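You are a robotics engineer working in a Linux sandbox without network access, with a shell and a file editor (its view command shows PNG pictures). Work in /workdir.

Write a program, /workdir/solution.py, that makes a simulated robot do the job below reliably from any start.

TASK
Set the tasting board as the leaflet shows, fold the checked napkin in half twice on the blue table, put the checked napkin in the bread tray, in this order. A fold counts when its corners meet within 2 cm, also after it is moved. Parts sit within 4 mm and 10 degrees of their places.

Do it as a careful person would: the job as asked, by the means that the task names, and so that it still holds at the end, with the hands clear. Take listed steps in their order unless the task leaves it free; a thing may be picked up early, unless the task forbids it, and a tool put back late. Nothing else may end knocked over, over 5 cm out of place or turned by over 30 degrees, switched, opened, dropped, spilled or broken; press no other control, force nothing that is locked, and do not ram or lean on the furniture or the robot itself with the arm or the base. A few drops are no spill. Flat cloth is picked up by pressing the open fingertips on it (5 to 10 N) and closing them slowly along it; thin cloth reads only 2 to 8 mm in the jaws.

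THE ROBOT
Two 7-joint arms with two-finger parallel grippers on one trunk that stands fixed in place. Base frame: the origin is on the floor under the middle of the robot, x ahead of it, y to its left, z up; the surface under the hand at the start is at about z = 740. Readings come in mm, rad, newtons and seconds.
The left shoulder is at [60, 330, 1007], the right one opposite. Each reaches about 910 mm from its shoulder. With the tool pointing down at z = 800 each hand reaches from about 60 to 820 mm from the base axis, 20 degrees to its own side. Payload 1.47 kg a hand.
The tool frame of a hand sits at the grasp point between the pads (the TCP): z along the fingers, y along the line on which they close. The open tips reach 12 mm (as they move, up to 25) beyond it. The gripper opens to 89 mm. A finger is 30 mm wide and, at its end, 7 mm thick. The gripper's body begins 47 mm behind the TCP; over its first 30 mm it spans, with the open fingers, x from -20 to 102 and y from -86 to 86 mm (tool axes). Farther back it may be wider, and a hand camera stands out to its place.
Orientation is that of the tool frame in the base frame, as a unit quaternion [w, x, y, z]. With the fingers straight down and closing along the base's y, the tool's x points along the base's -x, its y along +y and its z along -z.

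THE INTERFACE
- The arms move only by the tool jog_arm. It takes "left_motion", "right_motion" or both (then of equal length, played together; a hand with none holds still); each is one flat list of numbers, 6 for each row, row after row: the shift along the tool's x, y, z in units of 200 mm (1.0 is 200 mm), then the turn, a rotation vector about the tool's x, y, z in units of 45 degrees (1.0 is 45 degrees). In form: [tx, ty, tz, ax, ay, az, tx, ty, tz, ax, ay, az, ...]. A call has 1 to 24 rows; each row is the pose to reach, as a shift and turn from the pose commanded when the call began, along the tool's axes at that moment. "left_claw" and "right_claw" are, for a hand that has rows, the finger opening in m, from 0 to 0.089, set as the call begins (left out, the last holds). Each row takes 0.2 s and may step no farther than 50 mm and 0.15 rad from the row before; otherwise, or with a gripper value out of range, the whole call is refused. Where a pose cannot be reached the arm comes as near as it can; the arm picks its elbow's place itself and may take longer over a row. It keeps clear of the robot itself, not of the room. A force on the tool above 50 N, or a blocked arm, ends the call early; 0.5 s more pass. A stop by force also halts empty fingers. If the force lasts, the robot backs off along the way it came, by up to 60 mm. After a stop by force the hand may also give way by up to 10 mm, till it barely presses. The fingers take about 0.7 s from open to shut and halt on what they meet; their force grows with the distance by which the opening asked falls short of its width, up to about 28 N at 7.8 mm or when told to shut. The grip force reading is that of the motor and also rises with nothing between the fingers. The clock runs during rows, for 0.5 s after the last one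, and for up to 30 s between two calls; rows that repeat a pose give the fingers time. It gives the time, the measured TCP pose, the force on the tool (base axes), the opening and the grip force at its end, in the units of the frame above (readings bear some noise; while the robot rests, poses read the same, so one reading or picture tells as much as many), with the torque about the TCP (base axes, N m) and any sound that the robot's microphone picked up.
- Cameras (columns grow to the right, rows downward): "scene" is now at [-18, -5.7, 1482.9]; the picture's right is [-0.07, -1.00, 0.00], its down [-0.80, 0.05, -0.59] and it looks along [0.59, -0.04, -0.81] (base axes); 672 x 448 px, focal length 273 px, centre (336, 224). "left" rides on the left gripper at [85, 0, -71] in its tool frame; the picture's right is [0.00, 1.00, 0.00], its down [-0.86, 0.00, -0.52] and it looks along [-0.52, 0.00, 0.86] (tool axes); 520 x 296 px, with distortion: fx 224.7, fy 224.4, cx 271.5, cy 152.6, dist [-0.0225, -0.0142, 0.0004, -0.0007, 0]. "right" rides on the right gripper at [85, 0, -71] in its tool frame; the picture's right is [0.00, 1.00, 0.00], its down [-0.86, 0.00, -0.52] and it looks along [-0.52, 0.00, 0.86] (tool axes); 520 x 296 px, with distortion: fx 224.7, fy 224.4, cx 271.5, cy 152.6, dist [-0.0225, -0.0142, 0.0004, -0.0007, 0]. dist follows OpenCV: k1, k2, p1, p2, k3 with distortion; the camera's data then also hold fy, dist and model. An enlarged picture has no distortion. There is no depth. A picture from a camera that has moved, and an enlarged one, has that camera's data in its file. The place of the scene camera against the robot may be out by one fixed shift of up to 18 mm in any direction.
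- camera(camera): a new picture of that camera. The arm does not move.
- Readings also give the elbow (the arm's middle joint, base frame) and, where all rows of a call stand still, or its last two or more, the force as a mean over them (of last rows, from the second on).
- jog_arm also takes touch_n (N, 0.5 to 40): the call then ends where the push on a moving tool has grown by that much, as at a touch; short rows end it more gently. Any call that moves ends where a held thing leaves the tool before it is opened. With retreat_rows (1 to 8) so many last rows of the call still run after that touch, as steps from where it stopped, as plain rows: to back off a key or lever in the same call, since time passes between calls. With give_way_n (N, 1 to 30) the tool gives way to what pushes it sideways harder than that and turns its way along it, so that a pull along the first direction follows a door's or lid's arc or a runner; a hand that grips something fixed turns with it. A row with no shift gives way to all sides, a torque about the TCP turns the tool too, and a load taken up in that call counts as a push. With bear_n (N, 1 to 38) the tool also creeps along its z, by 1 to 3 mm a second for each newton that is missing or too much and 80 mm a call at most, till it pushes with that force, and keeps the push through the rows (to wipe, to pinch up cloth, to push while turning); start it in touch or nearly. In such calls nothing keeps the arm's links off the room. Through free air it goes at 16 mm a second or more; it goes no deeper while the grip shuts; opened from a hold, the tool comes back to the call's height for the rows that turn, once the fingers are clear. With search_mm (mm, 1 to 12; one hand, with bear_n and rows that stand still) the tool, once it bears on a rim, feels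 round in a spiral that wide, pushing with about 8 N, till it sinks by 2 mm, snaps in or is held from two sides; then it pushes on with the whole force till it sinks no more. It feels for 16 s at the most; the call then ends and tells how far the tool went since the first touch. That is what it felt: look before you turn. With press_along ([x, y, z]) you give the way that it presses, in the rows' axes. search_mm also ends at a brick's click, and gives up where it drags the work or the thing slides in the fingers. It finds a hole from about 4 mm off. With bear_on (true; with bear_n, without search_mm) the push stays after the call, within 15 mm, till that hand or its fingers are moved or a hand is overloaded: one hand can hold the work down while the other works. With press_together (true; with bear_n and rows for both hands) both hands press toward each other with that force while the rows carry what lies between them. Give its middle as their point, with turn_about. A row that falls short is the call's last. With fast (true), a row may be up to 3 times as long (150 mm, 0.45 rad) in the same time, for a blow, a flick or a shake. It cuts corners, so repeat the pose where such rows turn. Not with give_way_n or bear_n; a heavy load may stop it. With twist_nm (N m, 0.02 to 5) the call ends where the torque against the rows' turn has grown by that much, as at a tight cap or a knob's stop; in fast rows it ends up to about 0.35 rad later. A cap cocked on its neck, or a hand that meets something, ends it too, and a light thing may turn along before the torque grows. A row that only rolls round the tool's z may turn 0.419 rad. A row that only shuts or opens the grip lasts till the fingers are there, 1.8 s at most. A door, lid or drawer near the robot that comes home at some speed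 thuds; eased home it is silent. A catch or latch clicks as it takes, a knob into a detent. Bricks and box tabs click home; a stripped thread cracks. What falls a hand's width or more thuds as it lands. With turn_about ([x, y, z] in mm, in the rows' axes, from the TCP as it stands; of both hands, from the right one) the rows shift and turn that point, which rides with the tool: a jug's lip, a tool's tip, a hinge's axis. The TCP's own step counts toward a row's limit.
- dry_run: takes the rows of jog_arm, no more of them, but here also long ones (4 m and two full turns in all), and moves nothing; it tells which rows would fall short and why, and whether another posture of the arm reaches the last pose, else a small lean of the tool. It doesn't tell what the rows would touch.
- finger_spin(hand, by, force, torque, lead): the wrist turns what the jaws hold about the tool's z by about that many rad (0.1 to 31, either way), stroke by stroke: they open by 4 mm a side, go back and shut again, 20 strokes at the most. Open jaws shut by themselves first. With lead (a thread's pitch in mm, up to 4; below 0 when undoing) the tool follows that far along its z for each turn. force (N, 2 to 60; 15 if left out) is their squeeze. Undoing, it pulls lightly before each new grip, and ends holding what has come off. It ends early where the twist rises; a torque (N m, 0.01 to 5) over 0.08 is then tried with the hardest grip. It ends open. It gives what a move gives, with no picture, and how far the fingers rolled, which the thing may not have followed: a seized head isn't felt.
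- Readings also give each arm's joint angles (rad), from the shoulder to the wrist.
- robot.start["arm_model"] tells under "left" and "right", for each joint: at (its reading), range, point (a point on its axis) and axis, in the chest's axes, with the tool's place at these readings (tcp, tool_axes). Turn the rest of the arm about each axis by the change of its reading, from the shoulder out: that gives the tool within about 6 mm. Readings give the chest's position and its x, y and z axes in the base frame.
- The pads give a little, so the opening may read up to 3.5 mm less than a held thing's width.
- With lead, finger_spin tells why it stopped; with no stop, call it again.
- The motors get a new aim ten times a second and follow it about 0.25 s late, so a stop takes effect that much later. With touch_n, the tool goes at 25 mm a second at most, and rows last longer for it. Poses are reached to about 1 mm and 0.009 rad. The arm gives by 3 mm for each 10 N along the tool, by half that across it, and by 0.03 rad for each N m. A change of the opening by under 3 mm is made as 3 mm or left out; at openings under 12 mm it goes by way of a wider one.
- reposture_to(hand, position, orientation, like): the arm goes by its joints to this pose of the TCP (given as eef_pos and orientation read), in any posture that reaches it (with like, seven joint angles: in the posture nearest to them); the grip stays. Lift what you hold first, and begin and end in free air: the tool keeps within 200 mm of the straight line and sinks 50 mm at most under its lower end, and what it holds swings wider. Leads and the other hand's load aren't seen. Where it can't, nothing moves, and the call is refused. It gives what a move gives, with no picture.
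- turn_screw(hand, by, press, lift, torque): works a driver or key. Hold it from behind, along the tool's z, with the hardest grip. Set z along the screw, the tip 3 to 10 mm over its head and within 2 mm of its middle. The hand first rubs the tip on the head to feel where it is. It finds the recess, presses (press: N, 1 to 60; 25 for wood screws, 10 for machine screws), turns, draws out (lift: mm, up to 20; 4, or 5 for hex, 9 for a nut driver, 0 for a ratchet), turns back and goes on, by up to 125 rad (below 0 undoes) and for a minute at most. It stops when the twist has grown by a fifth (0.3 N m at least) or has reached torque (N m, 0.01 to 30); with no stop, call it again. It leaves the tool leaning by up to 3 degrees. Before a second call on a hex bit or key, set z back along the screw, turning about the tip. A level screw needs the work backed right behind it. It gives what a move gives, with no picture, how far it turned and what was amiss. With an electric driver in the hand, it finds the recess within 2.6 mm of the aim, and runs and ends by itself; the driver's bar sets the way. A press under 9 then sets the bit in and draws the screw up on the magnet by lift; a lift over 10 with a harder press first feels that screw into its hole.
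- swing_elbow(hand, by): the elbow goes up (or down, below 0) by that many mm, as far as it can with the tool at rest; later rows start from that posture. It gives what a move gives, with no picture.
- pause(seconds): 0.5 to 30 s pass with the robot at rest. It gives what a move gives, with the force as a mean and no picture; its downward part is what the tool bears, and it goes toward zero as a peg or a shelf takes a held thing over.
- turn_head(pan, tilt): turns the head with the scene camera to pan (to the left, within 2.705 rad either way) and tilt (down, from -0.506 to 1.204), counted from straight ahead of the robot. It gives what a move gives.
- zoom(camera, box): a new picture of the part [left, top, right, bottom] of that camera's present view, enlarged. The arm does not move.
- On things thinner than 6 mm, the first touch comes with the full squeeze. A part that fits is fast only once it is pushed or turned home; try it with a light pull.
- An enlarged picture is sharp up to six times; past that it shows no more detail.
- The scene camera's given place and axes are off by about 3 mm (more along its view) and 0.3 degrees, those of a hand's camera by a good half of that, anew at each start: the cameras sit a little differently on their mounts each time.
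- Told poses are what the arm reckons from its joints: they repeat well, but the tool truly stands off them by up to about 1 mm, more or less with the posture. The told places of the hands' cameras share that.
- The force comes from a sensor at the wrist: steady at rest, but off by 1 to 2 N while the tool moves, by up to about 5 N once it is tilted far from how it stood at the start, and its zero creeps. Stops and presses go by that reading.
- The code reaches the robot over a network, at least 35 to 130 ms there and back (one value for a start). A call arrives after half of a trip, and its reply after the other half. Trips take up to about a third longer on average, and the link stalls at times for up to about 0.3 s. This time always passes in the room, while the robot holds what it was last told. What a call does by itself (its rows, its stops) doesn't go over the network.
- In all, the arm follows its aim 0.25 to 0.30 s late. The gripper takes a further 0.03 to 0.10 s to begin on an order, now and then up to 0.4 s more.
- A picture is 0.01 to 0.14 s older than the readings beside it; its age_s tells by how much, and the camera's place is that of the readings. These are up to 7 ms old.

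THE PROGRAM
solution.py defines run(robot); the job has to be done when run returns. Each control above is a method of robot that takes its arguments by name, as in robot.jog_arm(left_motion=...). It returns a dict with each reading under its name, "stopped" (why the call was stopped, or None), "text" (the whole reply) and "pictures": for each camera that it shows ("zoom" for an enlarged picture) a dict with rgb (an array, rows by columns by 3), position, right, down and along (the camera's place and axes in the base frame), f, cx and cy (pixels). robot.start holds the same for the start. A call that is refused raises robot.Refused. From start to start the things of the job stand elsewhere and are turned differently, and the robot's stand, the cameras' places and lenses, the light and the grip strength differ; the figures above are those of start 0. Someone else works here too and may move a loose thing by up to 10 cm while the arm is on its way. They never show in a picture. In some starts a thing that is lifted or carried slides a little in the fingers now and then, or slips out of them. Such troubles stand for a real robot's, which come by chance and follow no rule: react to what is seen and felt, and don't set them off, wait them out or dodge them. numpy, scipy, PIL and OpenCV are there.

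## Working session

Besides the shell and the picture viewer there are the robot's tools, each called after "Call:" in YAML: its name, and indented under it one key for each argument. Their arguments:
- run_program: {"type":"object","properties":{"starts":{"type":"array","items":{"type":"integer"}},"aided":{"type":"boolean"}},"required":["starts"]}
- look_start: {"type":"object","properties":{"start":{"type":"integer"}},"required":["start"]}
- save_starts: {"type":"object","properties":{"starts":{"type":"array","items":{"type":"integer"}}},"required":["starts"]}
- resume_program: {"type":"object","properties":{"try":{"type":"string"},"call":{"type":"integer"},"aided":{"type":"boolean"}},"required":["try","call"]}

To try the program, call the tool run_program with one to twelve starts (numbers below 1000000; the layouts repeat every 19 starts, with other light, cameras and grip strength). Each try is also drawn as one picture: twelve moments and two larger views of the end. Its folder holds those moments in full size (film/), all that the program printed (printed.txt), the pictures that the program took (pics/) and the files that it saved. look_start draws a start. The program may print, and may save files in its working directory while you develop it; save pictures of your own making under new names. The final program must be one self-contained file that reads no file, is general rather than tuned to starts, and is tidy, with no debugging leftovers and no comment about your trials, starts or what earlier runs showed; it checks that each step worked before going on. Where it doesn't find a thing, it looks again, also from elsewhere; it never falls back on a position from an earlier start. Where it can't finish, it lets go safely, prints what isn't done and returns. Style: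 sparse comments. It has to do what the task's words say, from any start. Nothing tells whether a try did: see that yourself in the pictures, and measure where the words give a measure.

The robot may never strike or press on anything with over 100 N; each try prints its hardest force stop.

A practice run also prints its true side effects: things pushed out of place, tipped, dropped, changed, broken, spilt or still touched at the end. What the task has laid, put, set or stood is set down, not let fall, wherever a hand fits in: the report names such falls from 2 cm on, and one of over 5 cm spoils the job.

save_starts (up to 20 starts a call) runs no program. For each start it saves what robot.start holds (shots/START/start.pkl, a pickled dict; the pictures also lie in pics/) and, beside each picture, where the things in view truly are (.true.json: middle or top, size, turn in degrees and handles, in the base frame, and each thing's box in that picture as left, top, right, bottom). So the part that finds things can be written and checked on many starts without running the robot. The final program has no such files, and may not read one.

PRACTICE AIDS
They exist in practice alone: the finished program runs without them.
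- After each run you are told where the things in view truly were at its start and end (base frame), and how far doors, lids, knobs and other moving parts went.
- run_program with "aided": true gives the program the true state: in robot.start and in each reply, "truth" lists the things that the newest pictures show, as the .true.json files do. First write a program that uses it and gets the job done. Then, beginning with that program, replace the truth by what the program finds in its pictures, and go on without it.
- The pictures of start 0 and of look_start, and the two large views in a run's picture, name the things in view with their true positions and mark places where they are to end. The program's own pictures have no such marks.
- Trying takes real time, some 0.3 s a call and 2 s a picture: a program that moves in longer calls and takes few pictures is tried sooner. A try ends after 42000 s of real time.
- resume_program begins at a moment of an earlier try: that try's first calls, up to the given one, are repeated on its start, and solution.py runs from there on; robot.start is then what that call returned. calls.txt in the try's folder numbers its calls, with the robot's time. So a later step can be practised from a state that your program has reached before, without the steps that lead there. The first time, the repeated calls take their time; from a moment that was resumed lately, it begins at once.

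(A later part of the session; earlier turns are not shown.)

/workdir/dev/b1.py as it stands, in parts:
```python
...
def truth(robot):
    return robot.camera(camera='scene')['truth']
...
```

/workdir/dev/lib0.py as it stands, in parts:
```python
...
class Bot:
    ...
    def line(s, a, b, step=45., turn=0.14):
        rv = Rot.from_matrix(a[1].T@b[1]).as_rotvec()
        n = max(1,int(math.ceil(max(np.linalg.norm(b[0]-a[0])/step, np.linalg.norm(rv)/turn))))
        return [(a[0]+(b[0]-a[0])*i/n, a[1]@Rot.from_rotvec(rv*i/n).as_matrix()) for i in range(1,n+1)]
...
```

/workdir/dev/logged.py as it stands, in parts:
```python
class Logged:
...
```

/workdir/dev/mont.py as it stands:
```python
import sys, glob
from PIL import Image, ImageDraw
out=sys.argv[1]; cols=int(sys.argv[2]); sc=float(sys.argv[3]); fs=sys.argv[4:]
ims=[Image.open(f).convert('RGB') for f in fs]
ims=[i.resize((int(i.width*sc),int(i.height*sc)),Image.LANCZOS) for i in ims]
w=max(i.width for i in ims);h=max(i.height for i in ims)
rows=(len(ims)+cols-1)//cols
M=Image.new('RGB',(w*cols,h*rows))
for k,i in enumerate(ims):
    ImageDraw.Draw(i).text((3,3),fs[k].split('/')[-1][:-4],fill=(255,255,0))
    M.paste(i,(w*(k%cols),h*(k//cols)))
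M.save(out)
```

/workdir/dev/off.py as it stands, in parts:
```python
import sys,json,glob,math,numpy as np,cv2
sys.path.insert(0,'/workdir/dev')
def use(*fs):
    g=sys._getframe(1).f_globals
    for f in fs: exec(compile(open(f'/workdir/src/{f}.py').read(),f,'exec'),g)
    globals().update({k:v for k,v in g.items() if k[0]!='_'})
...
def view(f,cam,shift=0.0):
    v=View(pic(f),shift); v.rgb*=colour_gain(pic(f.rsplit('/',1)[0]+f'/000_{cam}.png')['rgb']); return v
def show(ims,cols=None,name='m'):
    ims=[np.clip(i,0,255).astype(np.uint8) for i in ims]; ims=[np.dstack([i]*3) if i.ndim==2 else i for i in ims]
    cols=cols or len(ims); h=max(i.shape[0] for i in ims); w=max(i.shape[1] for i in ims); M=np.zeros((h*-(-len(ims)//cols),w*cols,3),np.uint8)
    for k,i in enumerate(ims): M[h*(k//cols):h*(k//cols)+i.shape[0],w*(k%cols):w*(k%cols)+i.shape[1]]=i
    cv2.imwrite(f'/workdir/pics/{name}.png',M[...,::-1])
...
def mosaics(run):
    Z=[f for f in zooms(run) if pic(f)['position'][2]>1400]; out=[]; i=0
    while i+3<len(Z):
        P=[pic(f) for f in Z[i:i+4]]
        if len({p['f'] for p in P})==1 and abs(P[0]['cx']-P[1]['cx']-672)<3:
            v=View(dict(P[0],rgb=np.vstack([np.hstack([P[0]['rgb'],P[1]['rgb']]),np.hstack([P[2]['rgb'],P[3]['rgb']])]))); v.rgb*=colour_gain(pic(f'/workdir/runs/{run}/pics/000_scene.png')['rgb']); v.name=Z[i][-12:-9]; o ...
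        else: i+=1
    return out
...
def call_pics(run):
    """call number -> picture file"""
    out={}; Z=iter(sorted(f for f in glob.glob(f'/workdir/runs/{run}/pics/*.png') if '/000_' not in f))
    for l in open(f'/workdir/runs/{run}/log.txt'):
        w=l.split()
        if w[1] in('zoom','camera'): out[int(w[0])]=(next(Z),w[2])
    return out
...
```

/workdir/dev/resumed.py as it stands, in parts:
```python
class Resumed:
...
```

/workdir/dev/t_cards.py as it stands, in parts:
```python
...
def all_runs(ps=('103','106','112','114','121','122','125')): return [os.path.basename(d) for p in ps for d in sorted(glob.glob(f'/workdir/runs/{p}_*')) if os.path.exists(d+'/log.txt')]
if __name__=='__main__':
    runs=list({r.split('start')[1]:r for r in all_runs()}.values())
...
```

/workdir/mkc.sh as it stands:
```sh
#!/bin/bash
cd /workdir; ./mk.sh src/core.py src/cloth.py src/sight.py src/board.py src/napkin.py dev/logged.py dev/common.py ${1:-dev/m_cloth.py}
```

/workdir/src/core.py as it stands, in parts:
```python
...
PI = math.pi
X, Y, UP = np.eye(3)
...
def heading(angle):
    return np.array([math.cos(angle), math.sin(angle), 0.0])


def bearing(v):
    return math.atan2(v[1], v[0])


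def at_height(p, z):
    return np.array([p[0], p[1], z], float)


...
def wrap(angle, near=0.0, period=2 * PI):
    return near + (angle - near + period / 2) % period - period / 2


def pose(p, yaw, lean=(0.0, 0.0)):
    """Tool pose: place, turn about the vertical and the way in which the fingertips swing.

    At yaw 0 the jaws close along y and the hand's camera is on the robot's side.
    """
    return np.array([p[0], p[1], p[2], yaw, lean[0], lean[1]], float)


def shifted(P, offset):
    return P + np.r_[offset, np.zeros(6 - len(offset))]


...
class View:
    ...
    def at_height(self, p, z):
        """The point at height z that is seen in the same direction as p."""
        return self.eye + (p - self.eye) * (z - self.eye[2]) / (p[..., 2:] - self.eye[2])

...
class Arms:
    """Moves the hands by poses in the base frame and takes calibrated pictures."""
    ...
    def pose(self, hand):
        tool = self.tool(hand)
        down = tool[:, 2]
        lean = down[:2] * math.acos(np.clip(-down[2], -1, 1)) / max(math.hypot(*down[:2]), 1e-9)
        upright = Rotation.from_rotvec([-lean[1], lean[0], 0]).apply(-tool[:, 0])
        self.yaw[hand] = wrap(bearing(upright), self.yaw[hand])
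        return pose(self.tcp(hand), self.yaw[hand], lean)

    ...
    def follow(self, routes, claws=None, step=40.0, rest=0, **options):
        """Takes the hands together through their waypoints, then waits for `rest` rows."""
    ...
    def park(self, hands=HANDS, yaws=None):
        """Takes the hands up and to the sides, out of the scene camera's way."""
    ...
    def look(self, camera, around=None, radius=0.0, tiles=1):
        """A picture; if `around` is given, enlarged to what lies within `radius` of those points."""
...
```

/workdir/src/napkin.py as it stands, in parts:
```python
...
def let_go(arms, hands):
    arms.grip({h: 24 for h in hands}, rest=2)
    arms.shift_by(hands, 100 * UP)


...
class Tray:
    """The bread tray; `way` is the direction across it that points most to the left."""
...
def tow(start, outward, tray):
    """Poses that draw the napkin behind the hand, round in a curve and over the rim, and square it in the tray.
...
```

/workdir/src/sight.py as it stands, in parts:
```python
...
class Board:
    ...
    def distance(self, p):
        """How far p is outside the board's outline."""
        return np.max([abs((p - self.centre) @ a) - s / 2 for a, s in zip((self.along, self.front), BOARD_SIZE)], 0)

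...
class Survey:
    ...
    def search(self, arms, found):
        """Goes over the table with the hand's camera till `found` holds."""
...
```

View /workdir/pics/m.png

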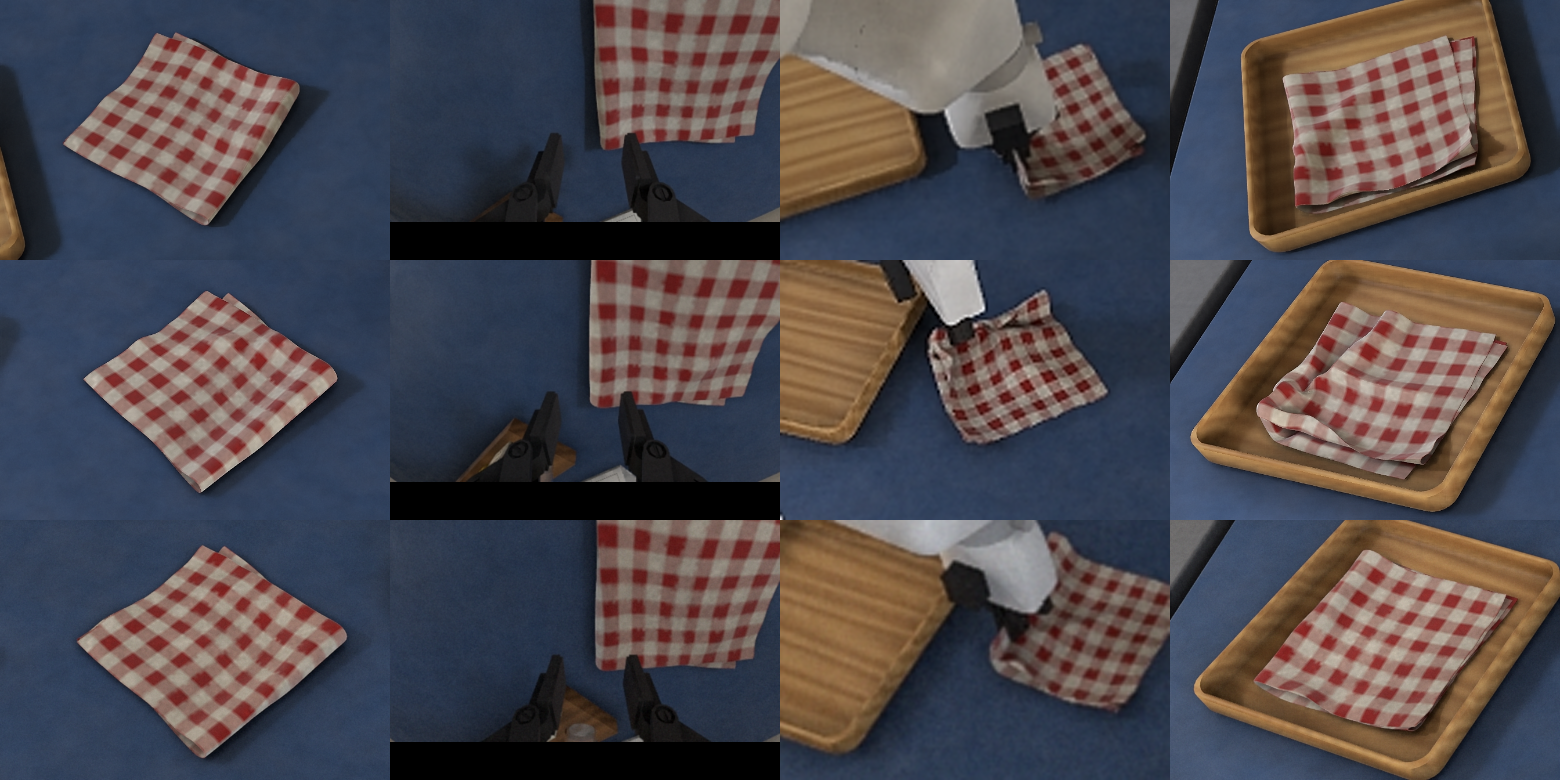

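```bash
cd /workdir; cat > dev/t_route.py <<'E'
import sys,re,os; sys.path.insert(0,'/workdir/dev')
from off import *
use('core','cloth','sight','board','napkin')
def geo(run):
    ls=[l for l in open(f'/workdir/runs/{run}/log.txt') if 'pinch<pinch_fold' in l and '| l' in l]
    if not ls: return None
    p=eval(re.search(r'\| l (\[.*?\])',ls[-2]).group(1)); return pose(p,1.75*PI),Tray(view(f'/workdir/runs/{run}/pics/000_scene.png','scene'))
def geos():
    G={}
    for d in sorted(glob.glob('/workdir/runs/12[125]_*')):
        run=os.path.basename(d); n=int(run.split('start')[1])
        try: g=geo(run)
        except Failed: g=None
        if g: G[n%19]=g
    return dict(sorted(G.items()))
if __name__=='__main__':
    ims=[]
    for n,(base,tray) in geos().items():
        im=np.full((260,390,3),255,np.uint8); px=lambda p:(int((670-p[1])*.42),int((780-p[0])*.42))
        cv2.polylines(im,[np.array([px(tray.centre+127*(a*tray.way+b*tray.side)) for a,b in((1,1),(1,-1),(-1,-1),(-1,1))])],True,(150,100,0))
        r=tow(base,1.25*PI,tray)
        for P in [base]+r: cv2.line(im,px(P),px(P[:3]+30*heading(P[3]+PI/2)),(0,0,255)); cv2.circle(im,px(P),2,(255,0,0),-1)
        cv2.putText(im,f"{n} {base[:2].round().astype(int).tolist()} turn {round(math.degrees(min(P[3] for P in r)-base[3]))} {round(math.degrees(r[-1][3]-base[3]))}",(5,15),0,.5,(0,0,0)); ims.append(im)
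    show(ims,4)
E
python3 dev/t_route.py
```

```text
(no output)
```

View /workdir/pics/m.png

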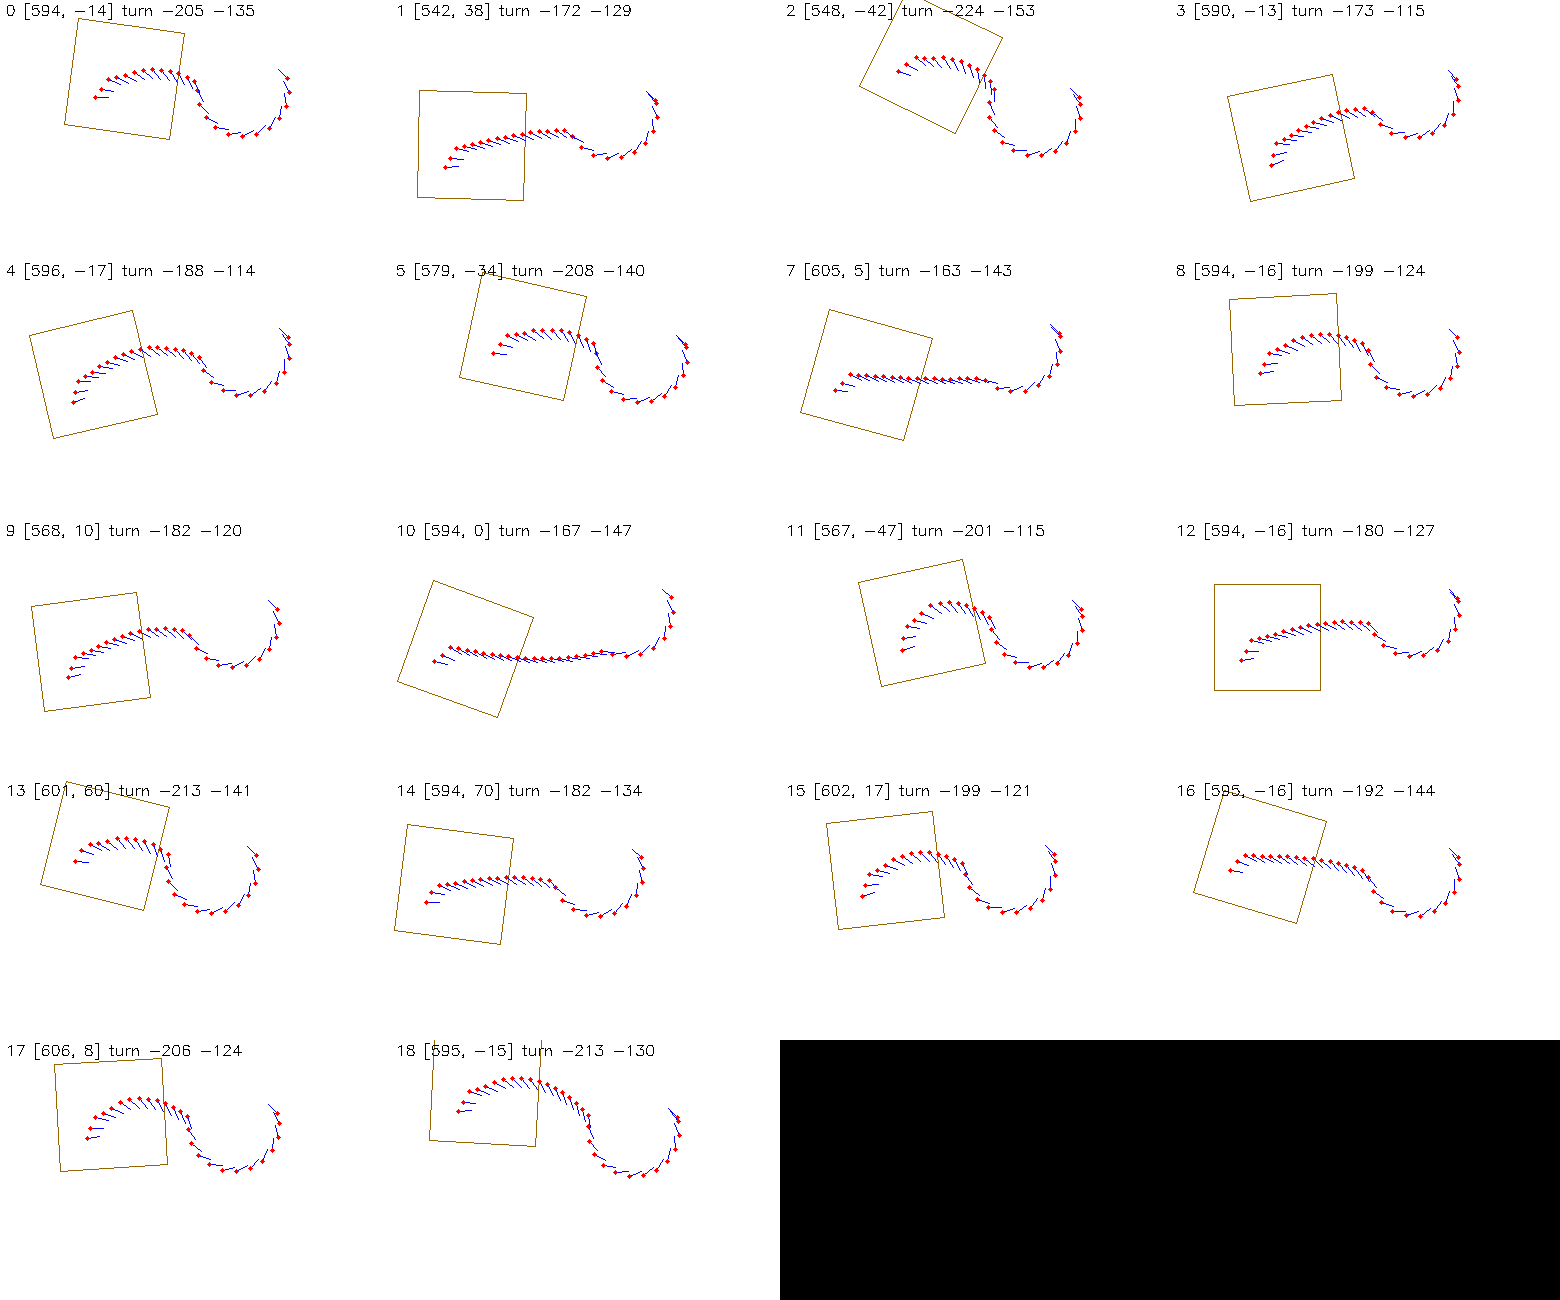

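```bash
cd /workdir && grep "pinch<pinch_fold" runs/125_start144/log.txt | tail -2 | cut -c1-130; grep "pinch<pinch_fold" runs/125_start147/log.txt | tail -2 | cut -c1-130; cat > dev/m_tow3.py <<'E'


def offs(robot,tag,a=None):
    t=truth(robot,'checked napkin'); C=np.array(t['own_corners'],float)[[1,2,0,3]]
    a=bearing(C.mean(0)-np.array(t['centre']))-PI/4
    d=heading(a); c=np.cross(d,UP); I=lambda v:np.round(v).astype(int).tolist(); D=C[:3]-C[3]
    print(tag,f"{I(D@d)}{I(D@c)}".replace(' ',''),'=',round(max(np.linalg.norm(p-q) for p in C for q in C)),end=' '); return np.array(t['centre'])
def run(robot):
    robot=Logged(Resumed(robot)); arms=Arms(robot); arms.asked[L]=0; arms.yaw[L]=1.75*PI
    t=truth(robot,'bread tray'); tray=Tray.__new__(Tray); tray.centre=at_height(t.get('top') or t['centre'],770)
    tray.way=heading(wrap(math.radians(t['yaw']),PI/2,PI/2)); tray.side=np.cross(UP,tray.way)
    def snap(tag): arms.look('scene',offs(robot,tag),150)
    base=shifted(arms.pose(L),-12*UP); snap('P')
    route=tow(base,base[3]-PI/2,tray); rim=max(1,int(np.argmax([tray.distance(P[:3])<75 for P in route])))
    cuts=[0,4,rim,rim+5,rim+9,len(route)-2,len(route)]
    for a,b in zip(cuts,cuts[1:]):
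        arms.follow({L:route[a:b]},step=20 if b<=rim else 8); snap(b)
    let_go(arms,[L]); arms.park([L],{L:1.5*PI}); snap('END')
E
./mkc.sh dev/m_tow3.py
```

```text
361 jog_ar grip<pinch<pinch_fold<carry | l [567.3, -47.0, 767.6] F[-1.8, -0.2, 7.6] w7.2
362 jog_ar pinch<pinch_fold<carry<put_in_tray | l [566.5, -44.2, 774.1] F[0.0, 0.1, 0.0] w6.8
379 jog_ar grip<pinch<pinch_fold<carry | l [594.5, 70.4, 768.0] F[-1.2, -1.8, 7.1] w10.9
380 jog_ar pinch<pinch_fold<carry<put_in_tray | l [593.2, 72.4, 775.0] F[-0.1, -0.1, 0.6] w2.7
```

Call:
resume_program:
  try: "125_start144"
  call: 362
  aided: true

```text
start 144: the program ran to its end; ended at 520 s after 30 calls; force stops 0; side effects: none; picture: runs/126_start144/film.png
truly, at the start (base frame, mm): beer tasting board middle [638.0, -420.0, 751.0], turned -88.0 degrees; tasting glass middle [423.0, -342.0, 784.0], turned 39.0 degrees; wheat beer card middle [320.0, -458.0, 770.0], turned -90.0 degrees; tasting glass middle [270.0, -293.0, 784.0], turned 65.0 degrees; pale beer card middle [320.0, -326.0, 770.0], turned -90.0 degrees; tasting glass middle [250.0, -419.0, 784.0], turned -108.0 degrees; amber beer card middle [320.0, -524.0, 770.0], turned -90.0 degrees; tasting glass middle [407.0, -505.0, 784.0], turned 98.0 degrees; hoppy beer card middle [320.0, -392.0, 770.0], turned -90.0 degrees; checked napkin middle [496.0, -57.0, 740.0], its own corners [[314.0, 133.0, 741.0], [309.0, -230.0, 741.0], [669.0, -241.0, 741.0], [673.0, 122.0, 741.0]], 100% lying open; blue table top [595.0, -80.0, 740.0], turned -90.0 degrees; bread tray top [525.0, 330.0, 745.0], turned -78.0 degrees; bread tray middle [525.0, 330.0, 755.0], turned -78.0 degrees
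truly, at the end (base frame, mm): beer tasting board middle [638.0, -420.0, 751.0], turned -88.0 degrees; tasting glass middle [650.0, -310.0, 793.0], turned 39.0 degrees; wheat beer card middle [592.0, -313.0, 774.0], turned -88.0 degrees; tasting glass middle [652.0, -382.0, 793.0], turned 25.0 degrees; pale beer card middle [595.0, -386.0, 774.0], turned -88.0 degrees; tasting glass middle [655.0, -454.0, 793.0], turned -108.0 degrees; amber beer card middle [600.0, -458.0, 774.0], turned -88.0 degrees; tasting glass middle [657.0, -526.0, 793.0], turned 97.0 degrees; hoppy beer card middle [600.0, -529.0, 774.0], turned -88.0 degrees; checked napkin middle [517.0, 331.0, 748.0], its own corners [[619.0, 251.0, 747.0], [615.0, 253.0, 748.0], [622.0, 283.0, 748.0], [616.0, 262.0, 746.0]], 26% lying open; blue table top [595.0, -80.0, 740.0], turned -90.0 degrees; bread tray top [525.0, 330.0, 745.0], turned -78.0 degrees; domed lid middle [480.0, 785.0, 748.0], turned -90.0 degrees; domed lid middle [570.0, 785.0, 748.0], turned -90.0 degrees; bread tray middle [525.0, 330.0, 755.0], turned -78.0 degrees
P [13,8,12][-3,-9,-6] = 13 4 [12,5,12][-2,-7,-6] = 13 7 [12,4,11][-1,-6,-6] = 13 12 [13,4,12][-2,-7,-6] = 13 16 [11,-10,11][-1,-9,-6] = 22 22 [3,-8,4][6,-17,3] = 30 24 [8,-19,12][4,-8,-1] = 32 END [9,-20,11][3,-10,-1] = 32
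```

Call:
resume_program:
  try: "125_start147"
  call: 380
  aided: true

```text
start 147: the program crashed; ended at 535 s after 5 calls; force stops 0; side effects: bread napkin is still touched; picture: runs/127_start147/film.png
truly, at the start (base frame, mm): beer tasting board middle [657.0, -221.0, 751.0], turned -80.0 degrees; tasting glass middle [494.0, -111.0, 784.0], turned 54.0 degrees; wheat beer card middle [370.0, -258.0, 770.0], turned -90.0 degrees; tasting glass middle [312.0, -174.0, 784.0], turned -94.0 degrees; pale beer card middle [370.0, -125.0, 770.0], turned -90.0 degrees; tasting glass middle [333.0, -453.0, 784.0], turned 179.0 degrees; amber beer card middle [370.0, -324.0, 770.0], turned -90.0 degrees; tasting glass middle [489.0, -415.0, 784.0], turned -59.0 degrees; hoppy beer card middle [370.0, -192.0, 770.0], turned -90.0 degrees; checked napkin middle [507.0, 146.0, 740.0], its own corners [[312.0, 323.0, 741.0], [333.0, -39.0, 741.0], [693.0, -25.0, 741.0], [671.0, 338.0, 741.0]], 100% lying open; blue table top [645.0, 120.0, 740.0], turned -90.0 degrees; bread tray top [541.0, 522.0, 745.0], turned -97.0 degrees; bread tray middle [541.0, 522.0, 755.0], turned -97.0 degrees
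truly, at the end (base frame, mm): beer tasting board middle [657.0, -221.0, 751.0], turned -80.0 degrees; tasting glass middle [654.0, -111.0, 793.0], turned 54.0 degrees; wheat beer card middle [596.0, -122.0, 774.0], turned -80.0 degrees; tasting glass middle [667.0, -181.0, 793.0], turned -144.0 degrees; pale beer card middle [610.0, -193.0, 774.0], turned -80.0 degrees; tasting glass middle [680.0, -255.0, 793.0], turned 178.0 degrees; amber beer card middle [622.0, -263.0, 774.0], turned -80.0 degrees; tasting glass middle [693.0, -323.0, 793.0], turned -59.0 degrees; hoppy beer card middle [636.0, -334.0, 774.0], turned -80.0 degrees; checked napkin middle [596.0, 151.0, 744.0], its own corners [[575.0, 271.0, 742.0], [581.0, 273.0, 742.0], [573.0, 276.0, 744.0], [574.0, 260.0, 741.0]], 26% lying open; blue table top [645.0, 120.0, 740.0], turned -90.0 degrees; leaflet middle [858.0, -238.0, 873.0], turned -88.0 degrees
Traceback (most recent call last):
  File "solution.py", line 1679, in run
    t=truth(robot,'bread tray'); tray=Tray.__new__(Tray); tray.centre=at_height(t.get('top') or t['centre'],770)
                                                                                ^^^^^
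AttributeError: 'NoneType' object has no attribute 'get'
```

```bash
cd /workdir && python3 dev/mont.py pics/m.png 4 0.58 runs/126_*/pics/*zoom.png runs/127_*/pics/*zoom.png
```

```text
Traceback (most recent call last):
  File "/workdir/dev/mont.py", line 4, in <module>
    ims=[Image.open(f).convert('RGB') for f in fs]
         ~~~~~~~~~~^^^
FileNotFoundError: [Errno 2] No such file or directory: 'runs/127_*/pics/*zoom.png'
```

View /workdir/pics/m.png

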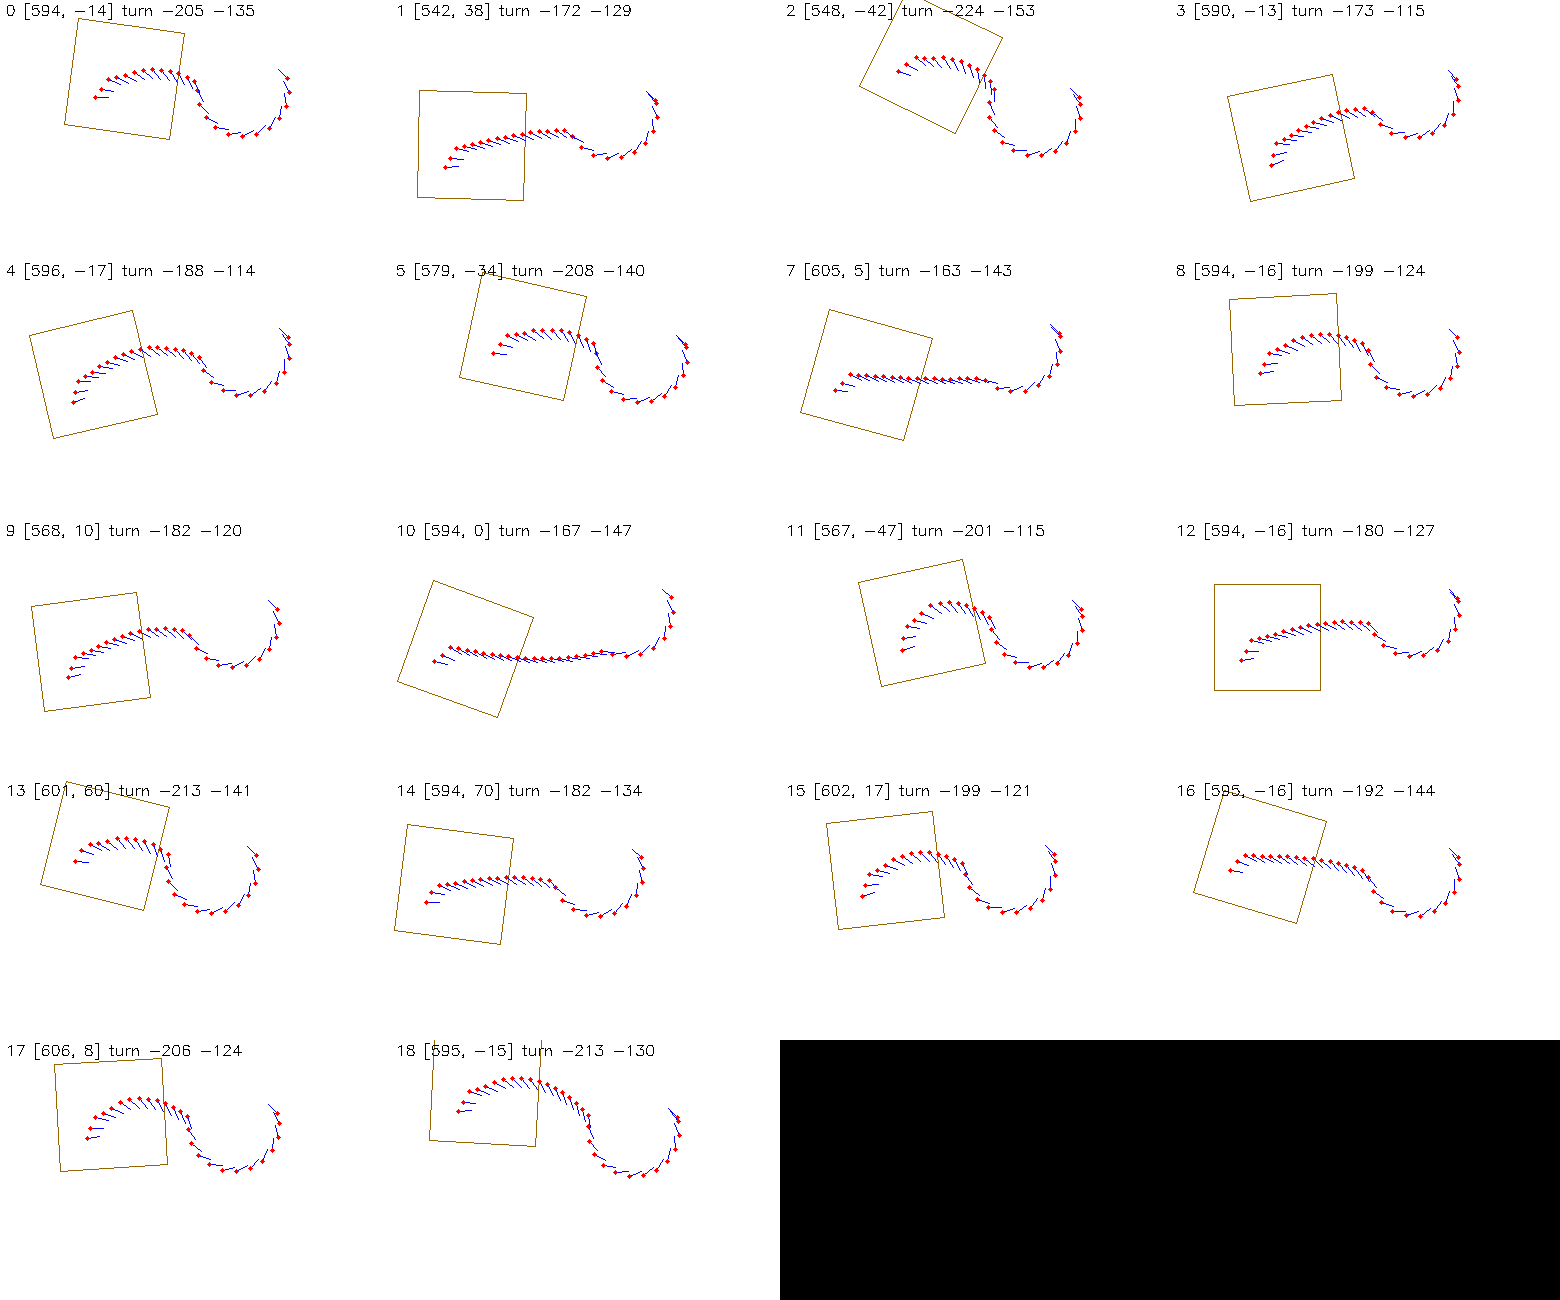

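```bash
cd /workdir; python3 - <<'E'
p='dev/m_tow3.py'; s=open(p).read()
s=s.replace("t=truth(robot,'bread tray');","t=truth(robot,'bread tray') or dict(top=[541,522],yaw=-97);")
open(p,'w').write(s)
E
./mkc.sh dev/m_tow3.py
```

```text
(no output)
```

Call:
resume_program:
  try: "125_start147"
  call: 380
  aided: true

```text
start 147: the program ran to its end; ended at 568 s after 32 calls; force stops 0; side effects: none; picture: runs/128_start147/film.png
truly, at the start (base frame, mm): beer tasting board middle [657.0, -221.0, 751.0], turned -80.0 degrees; tasting glass middle [494.0, -111.0, 784.0], turned 54.0 degrees; wheat beer card middle [370.0, -258.0, 770.0], turned -90.0 degrees; tasting glass middle [312.0, -174.0, 784.0], turned -94.0 degrees; pale beer card middle [370.0, -125.0, 770.0], turned -90.0 degrees; tasting glass middle [333.0, -453.0, 784.0], turned 179.0 degrees; amber beer card middle [370.0, -324.0, 770.0], turned -90.0 degrees; tasting glass middle [489.0, -415.0, 784.0], turned -59.0 degrees; hoppy beer card middle [370.0, -192.0, 770.0], turned -90.0 degrees; checked napkin middle [507.0, 146.0, 740.0], its own corners [[312.0, 323.0, 741.0], [333.0, -39.0, 741.0], [693.0, -25.0, 741.0], [671.0, 338.0, 741.0]], 100% lying open; blue table top [645.0, 120.0, 740.0], turned -90.0 degrees; bread tray top [541.0, 522.0, 745.0], turned -97.0 degrees; bread tray middle [541.0, 522.0, 755.0], turned -97.0 degrees
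truly, at the end (base frame, mm): beer tasting board middle [657.0, -221.0, 751.0], turned -80.0 degrees; tasting glass middle [654.0, -111.0, 793.0], turned 54.0 degrees; wheat beer card middle [596.0, -122.0, 774.0], turned -80.0 degrees; tasting glass middle [667.0, -181.0, 793.0], turned -144.0 degrees; pale beer card middle [610.0, -193.0, 774.0], turned -80.0 degrees; tasting glass middle [680.0, -255.0, 793.0], turned 178.0 degrees; amber beer card middle [622.0, -263.0, 774.0], turned -80.0 degrees; tasting glass middle [693.0, -323.0, 793.0], turned -59.0 degrees; hoppy beer card middle [636.0, -334.0, 774.0], turned -80.0 degrees; checked napkin middle [549.0, 528.0, 748.0], its own corners [[641.0, 439.0, 747.0], [634.0, 439.0, 748.0], [638.0, 446.0, 749.0], [636.0, 451.0, 746.0]], 26% lying open; blue table top [645.0, 120.0, 740.0], turned -90.0 degrees; bread tray top [542.0, 528.0, 745.0], turned -97.0 degrees; bread tray middle [542.0, 528.0, 755.0], turned -97.0 degrees
P [15,12,10][-2,-10,-6] = 16 4 [14,11,9][-2,-10,-7] = 15 13 [15,11,11][-2,-6,-5] = 15 18 [15,9,11][-2,-7,-5] = 15 22 [11,5,11][2,-3,-4] = 12 25 [2,-1,0][5,-2,-2] = 23 27 [12,5,12][2,-2,-5] = 13 END [12,5,12][2,-2,-5] = 13
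```

```bash
cd /workdir && rm pics/m.png; python3 dev/mont.py pics/m.png 4 0.58 runs/126_*/pics/*zoom.png runs/128_*/pics/*zoom.png
```

```text
(no output)
```

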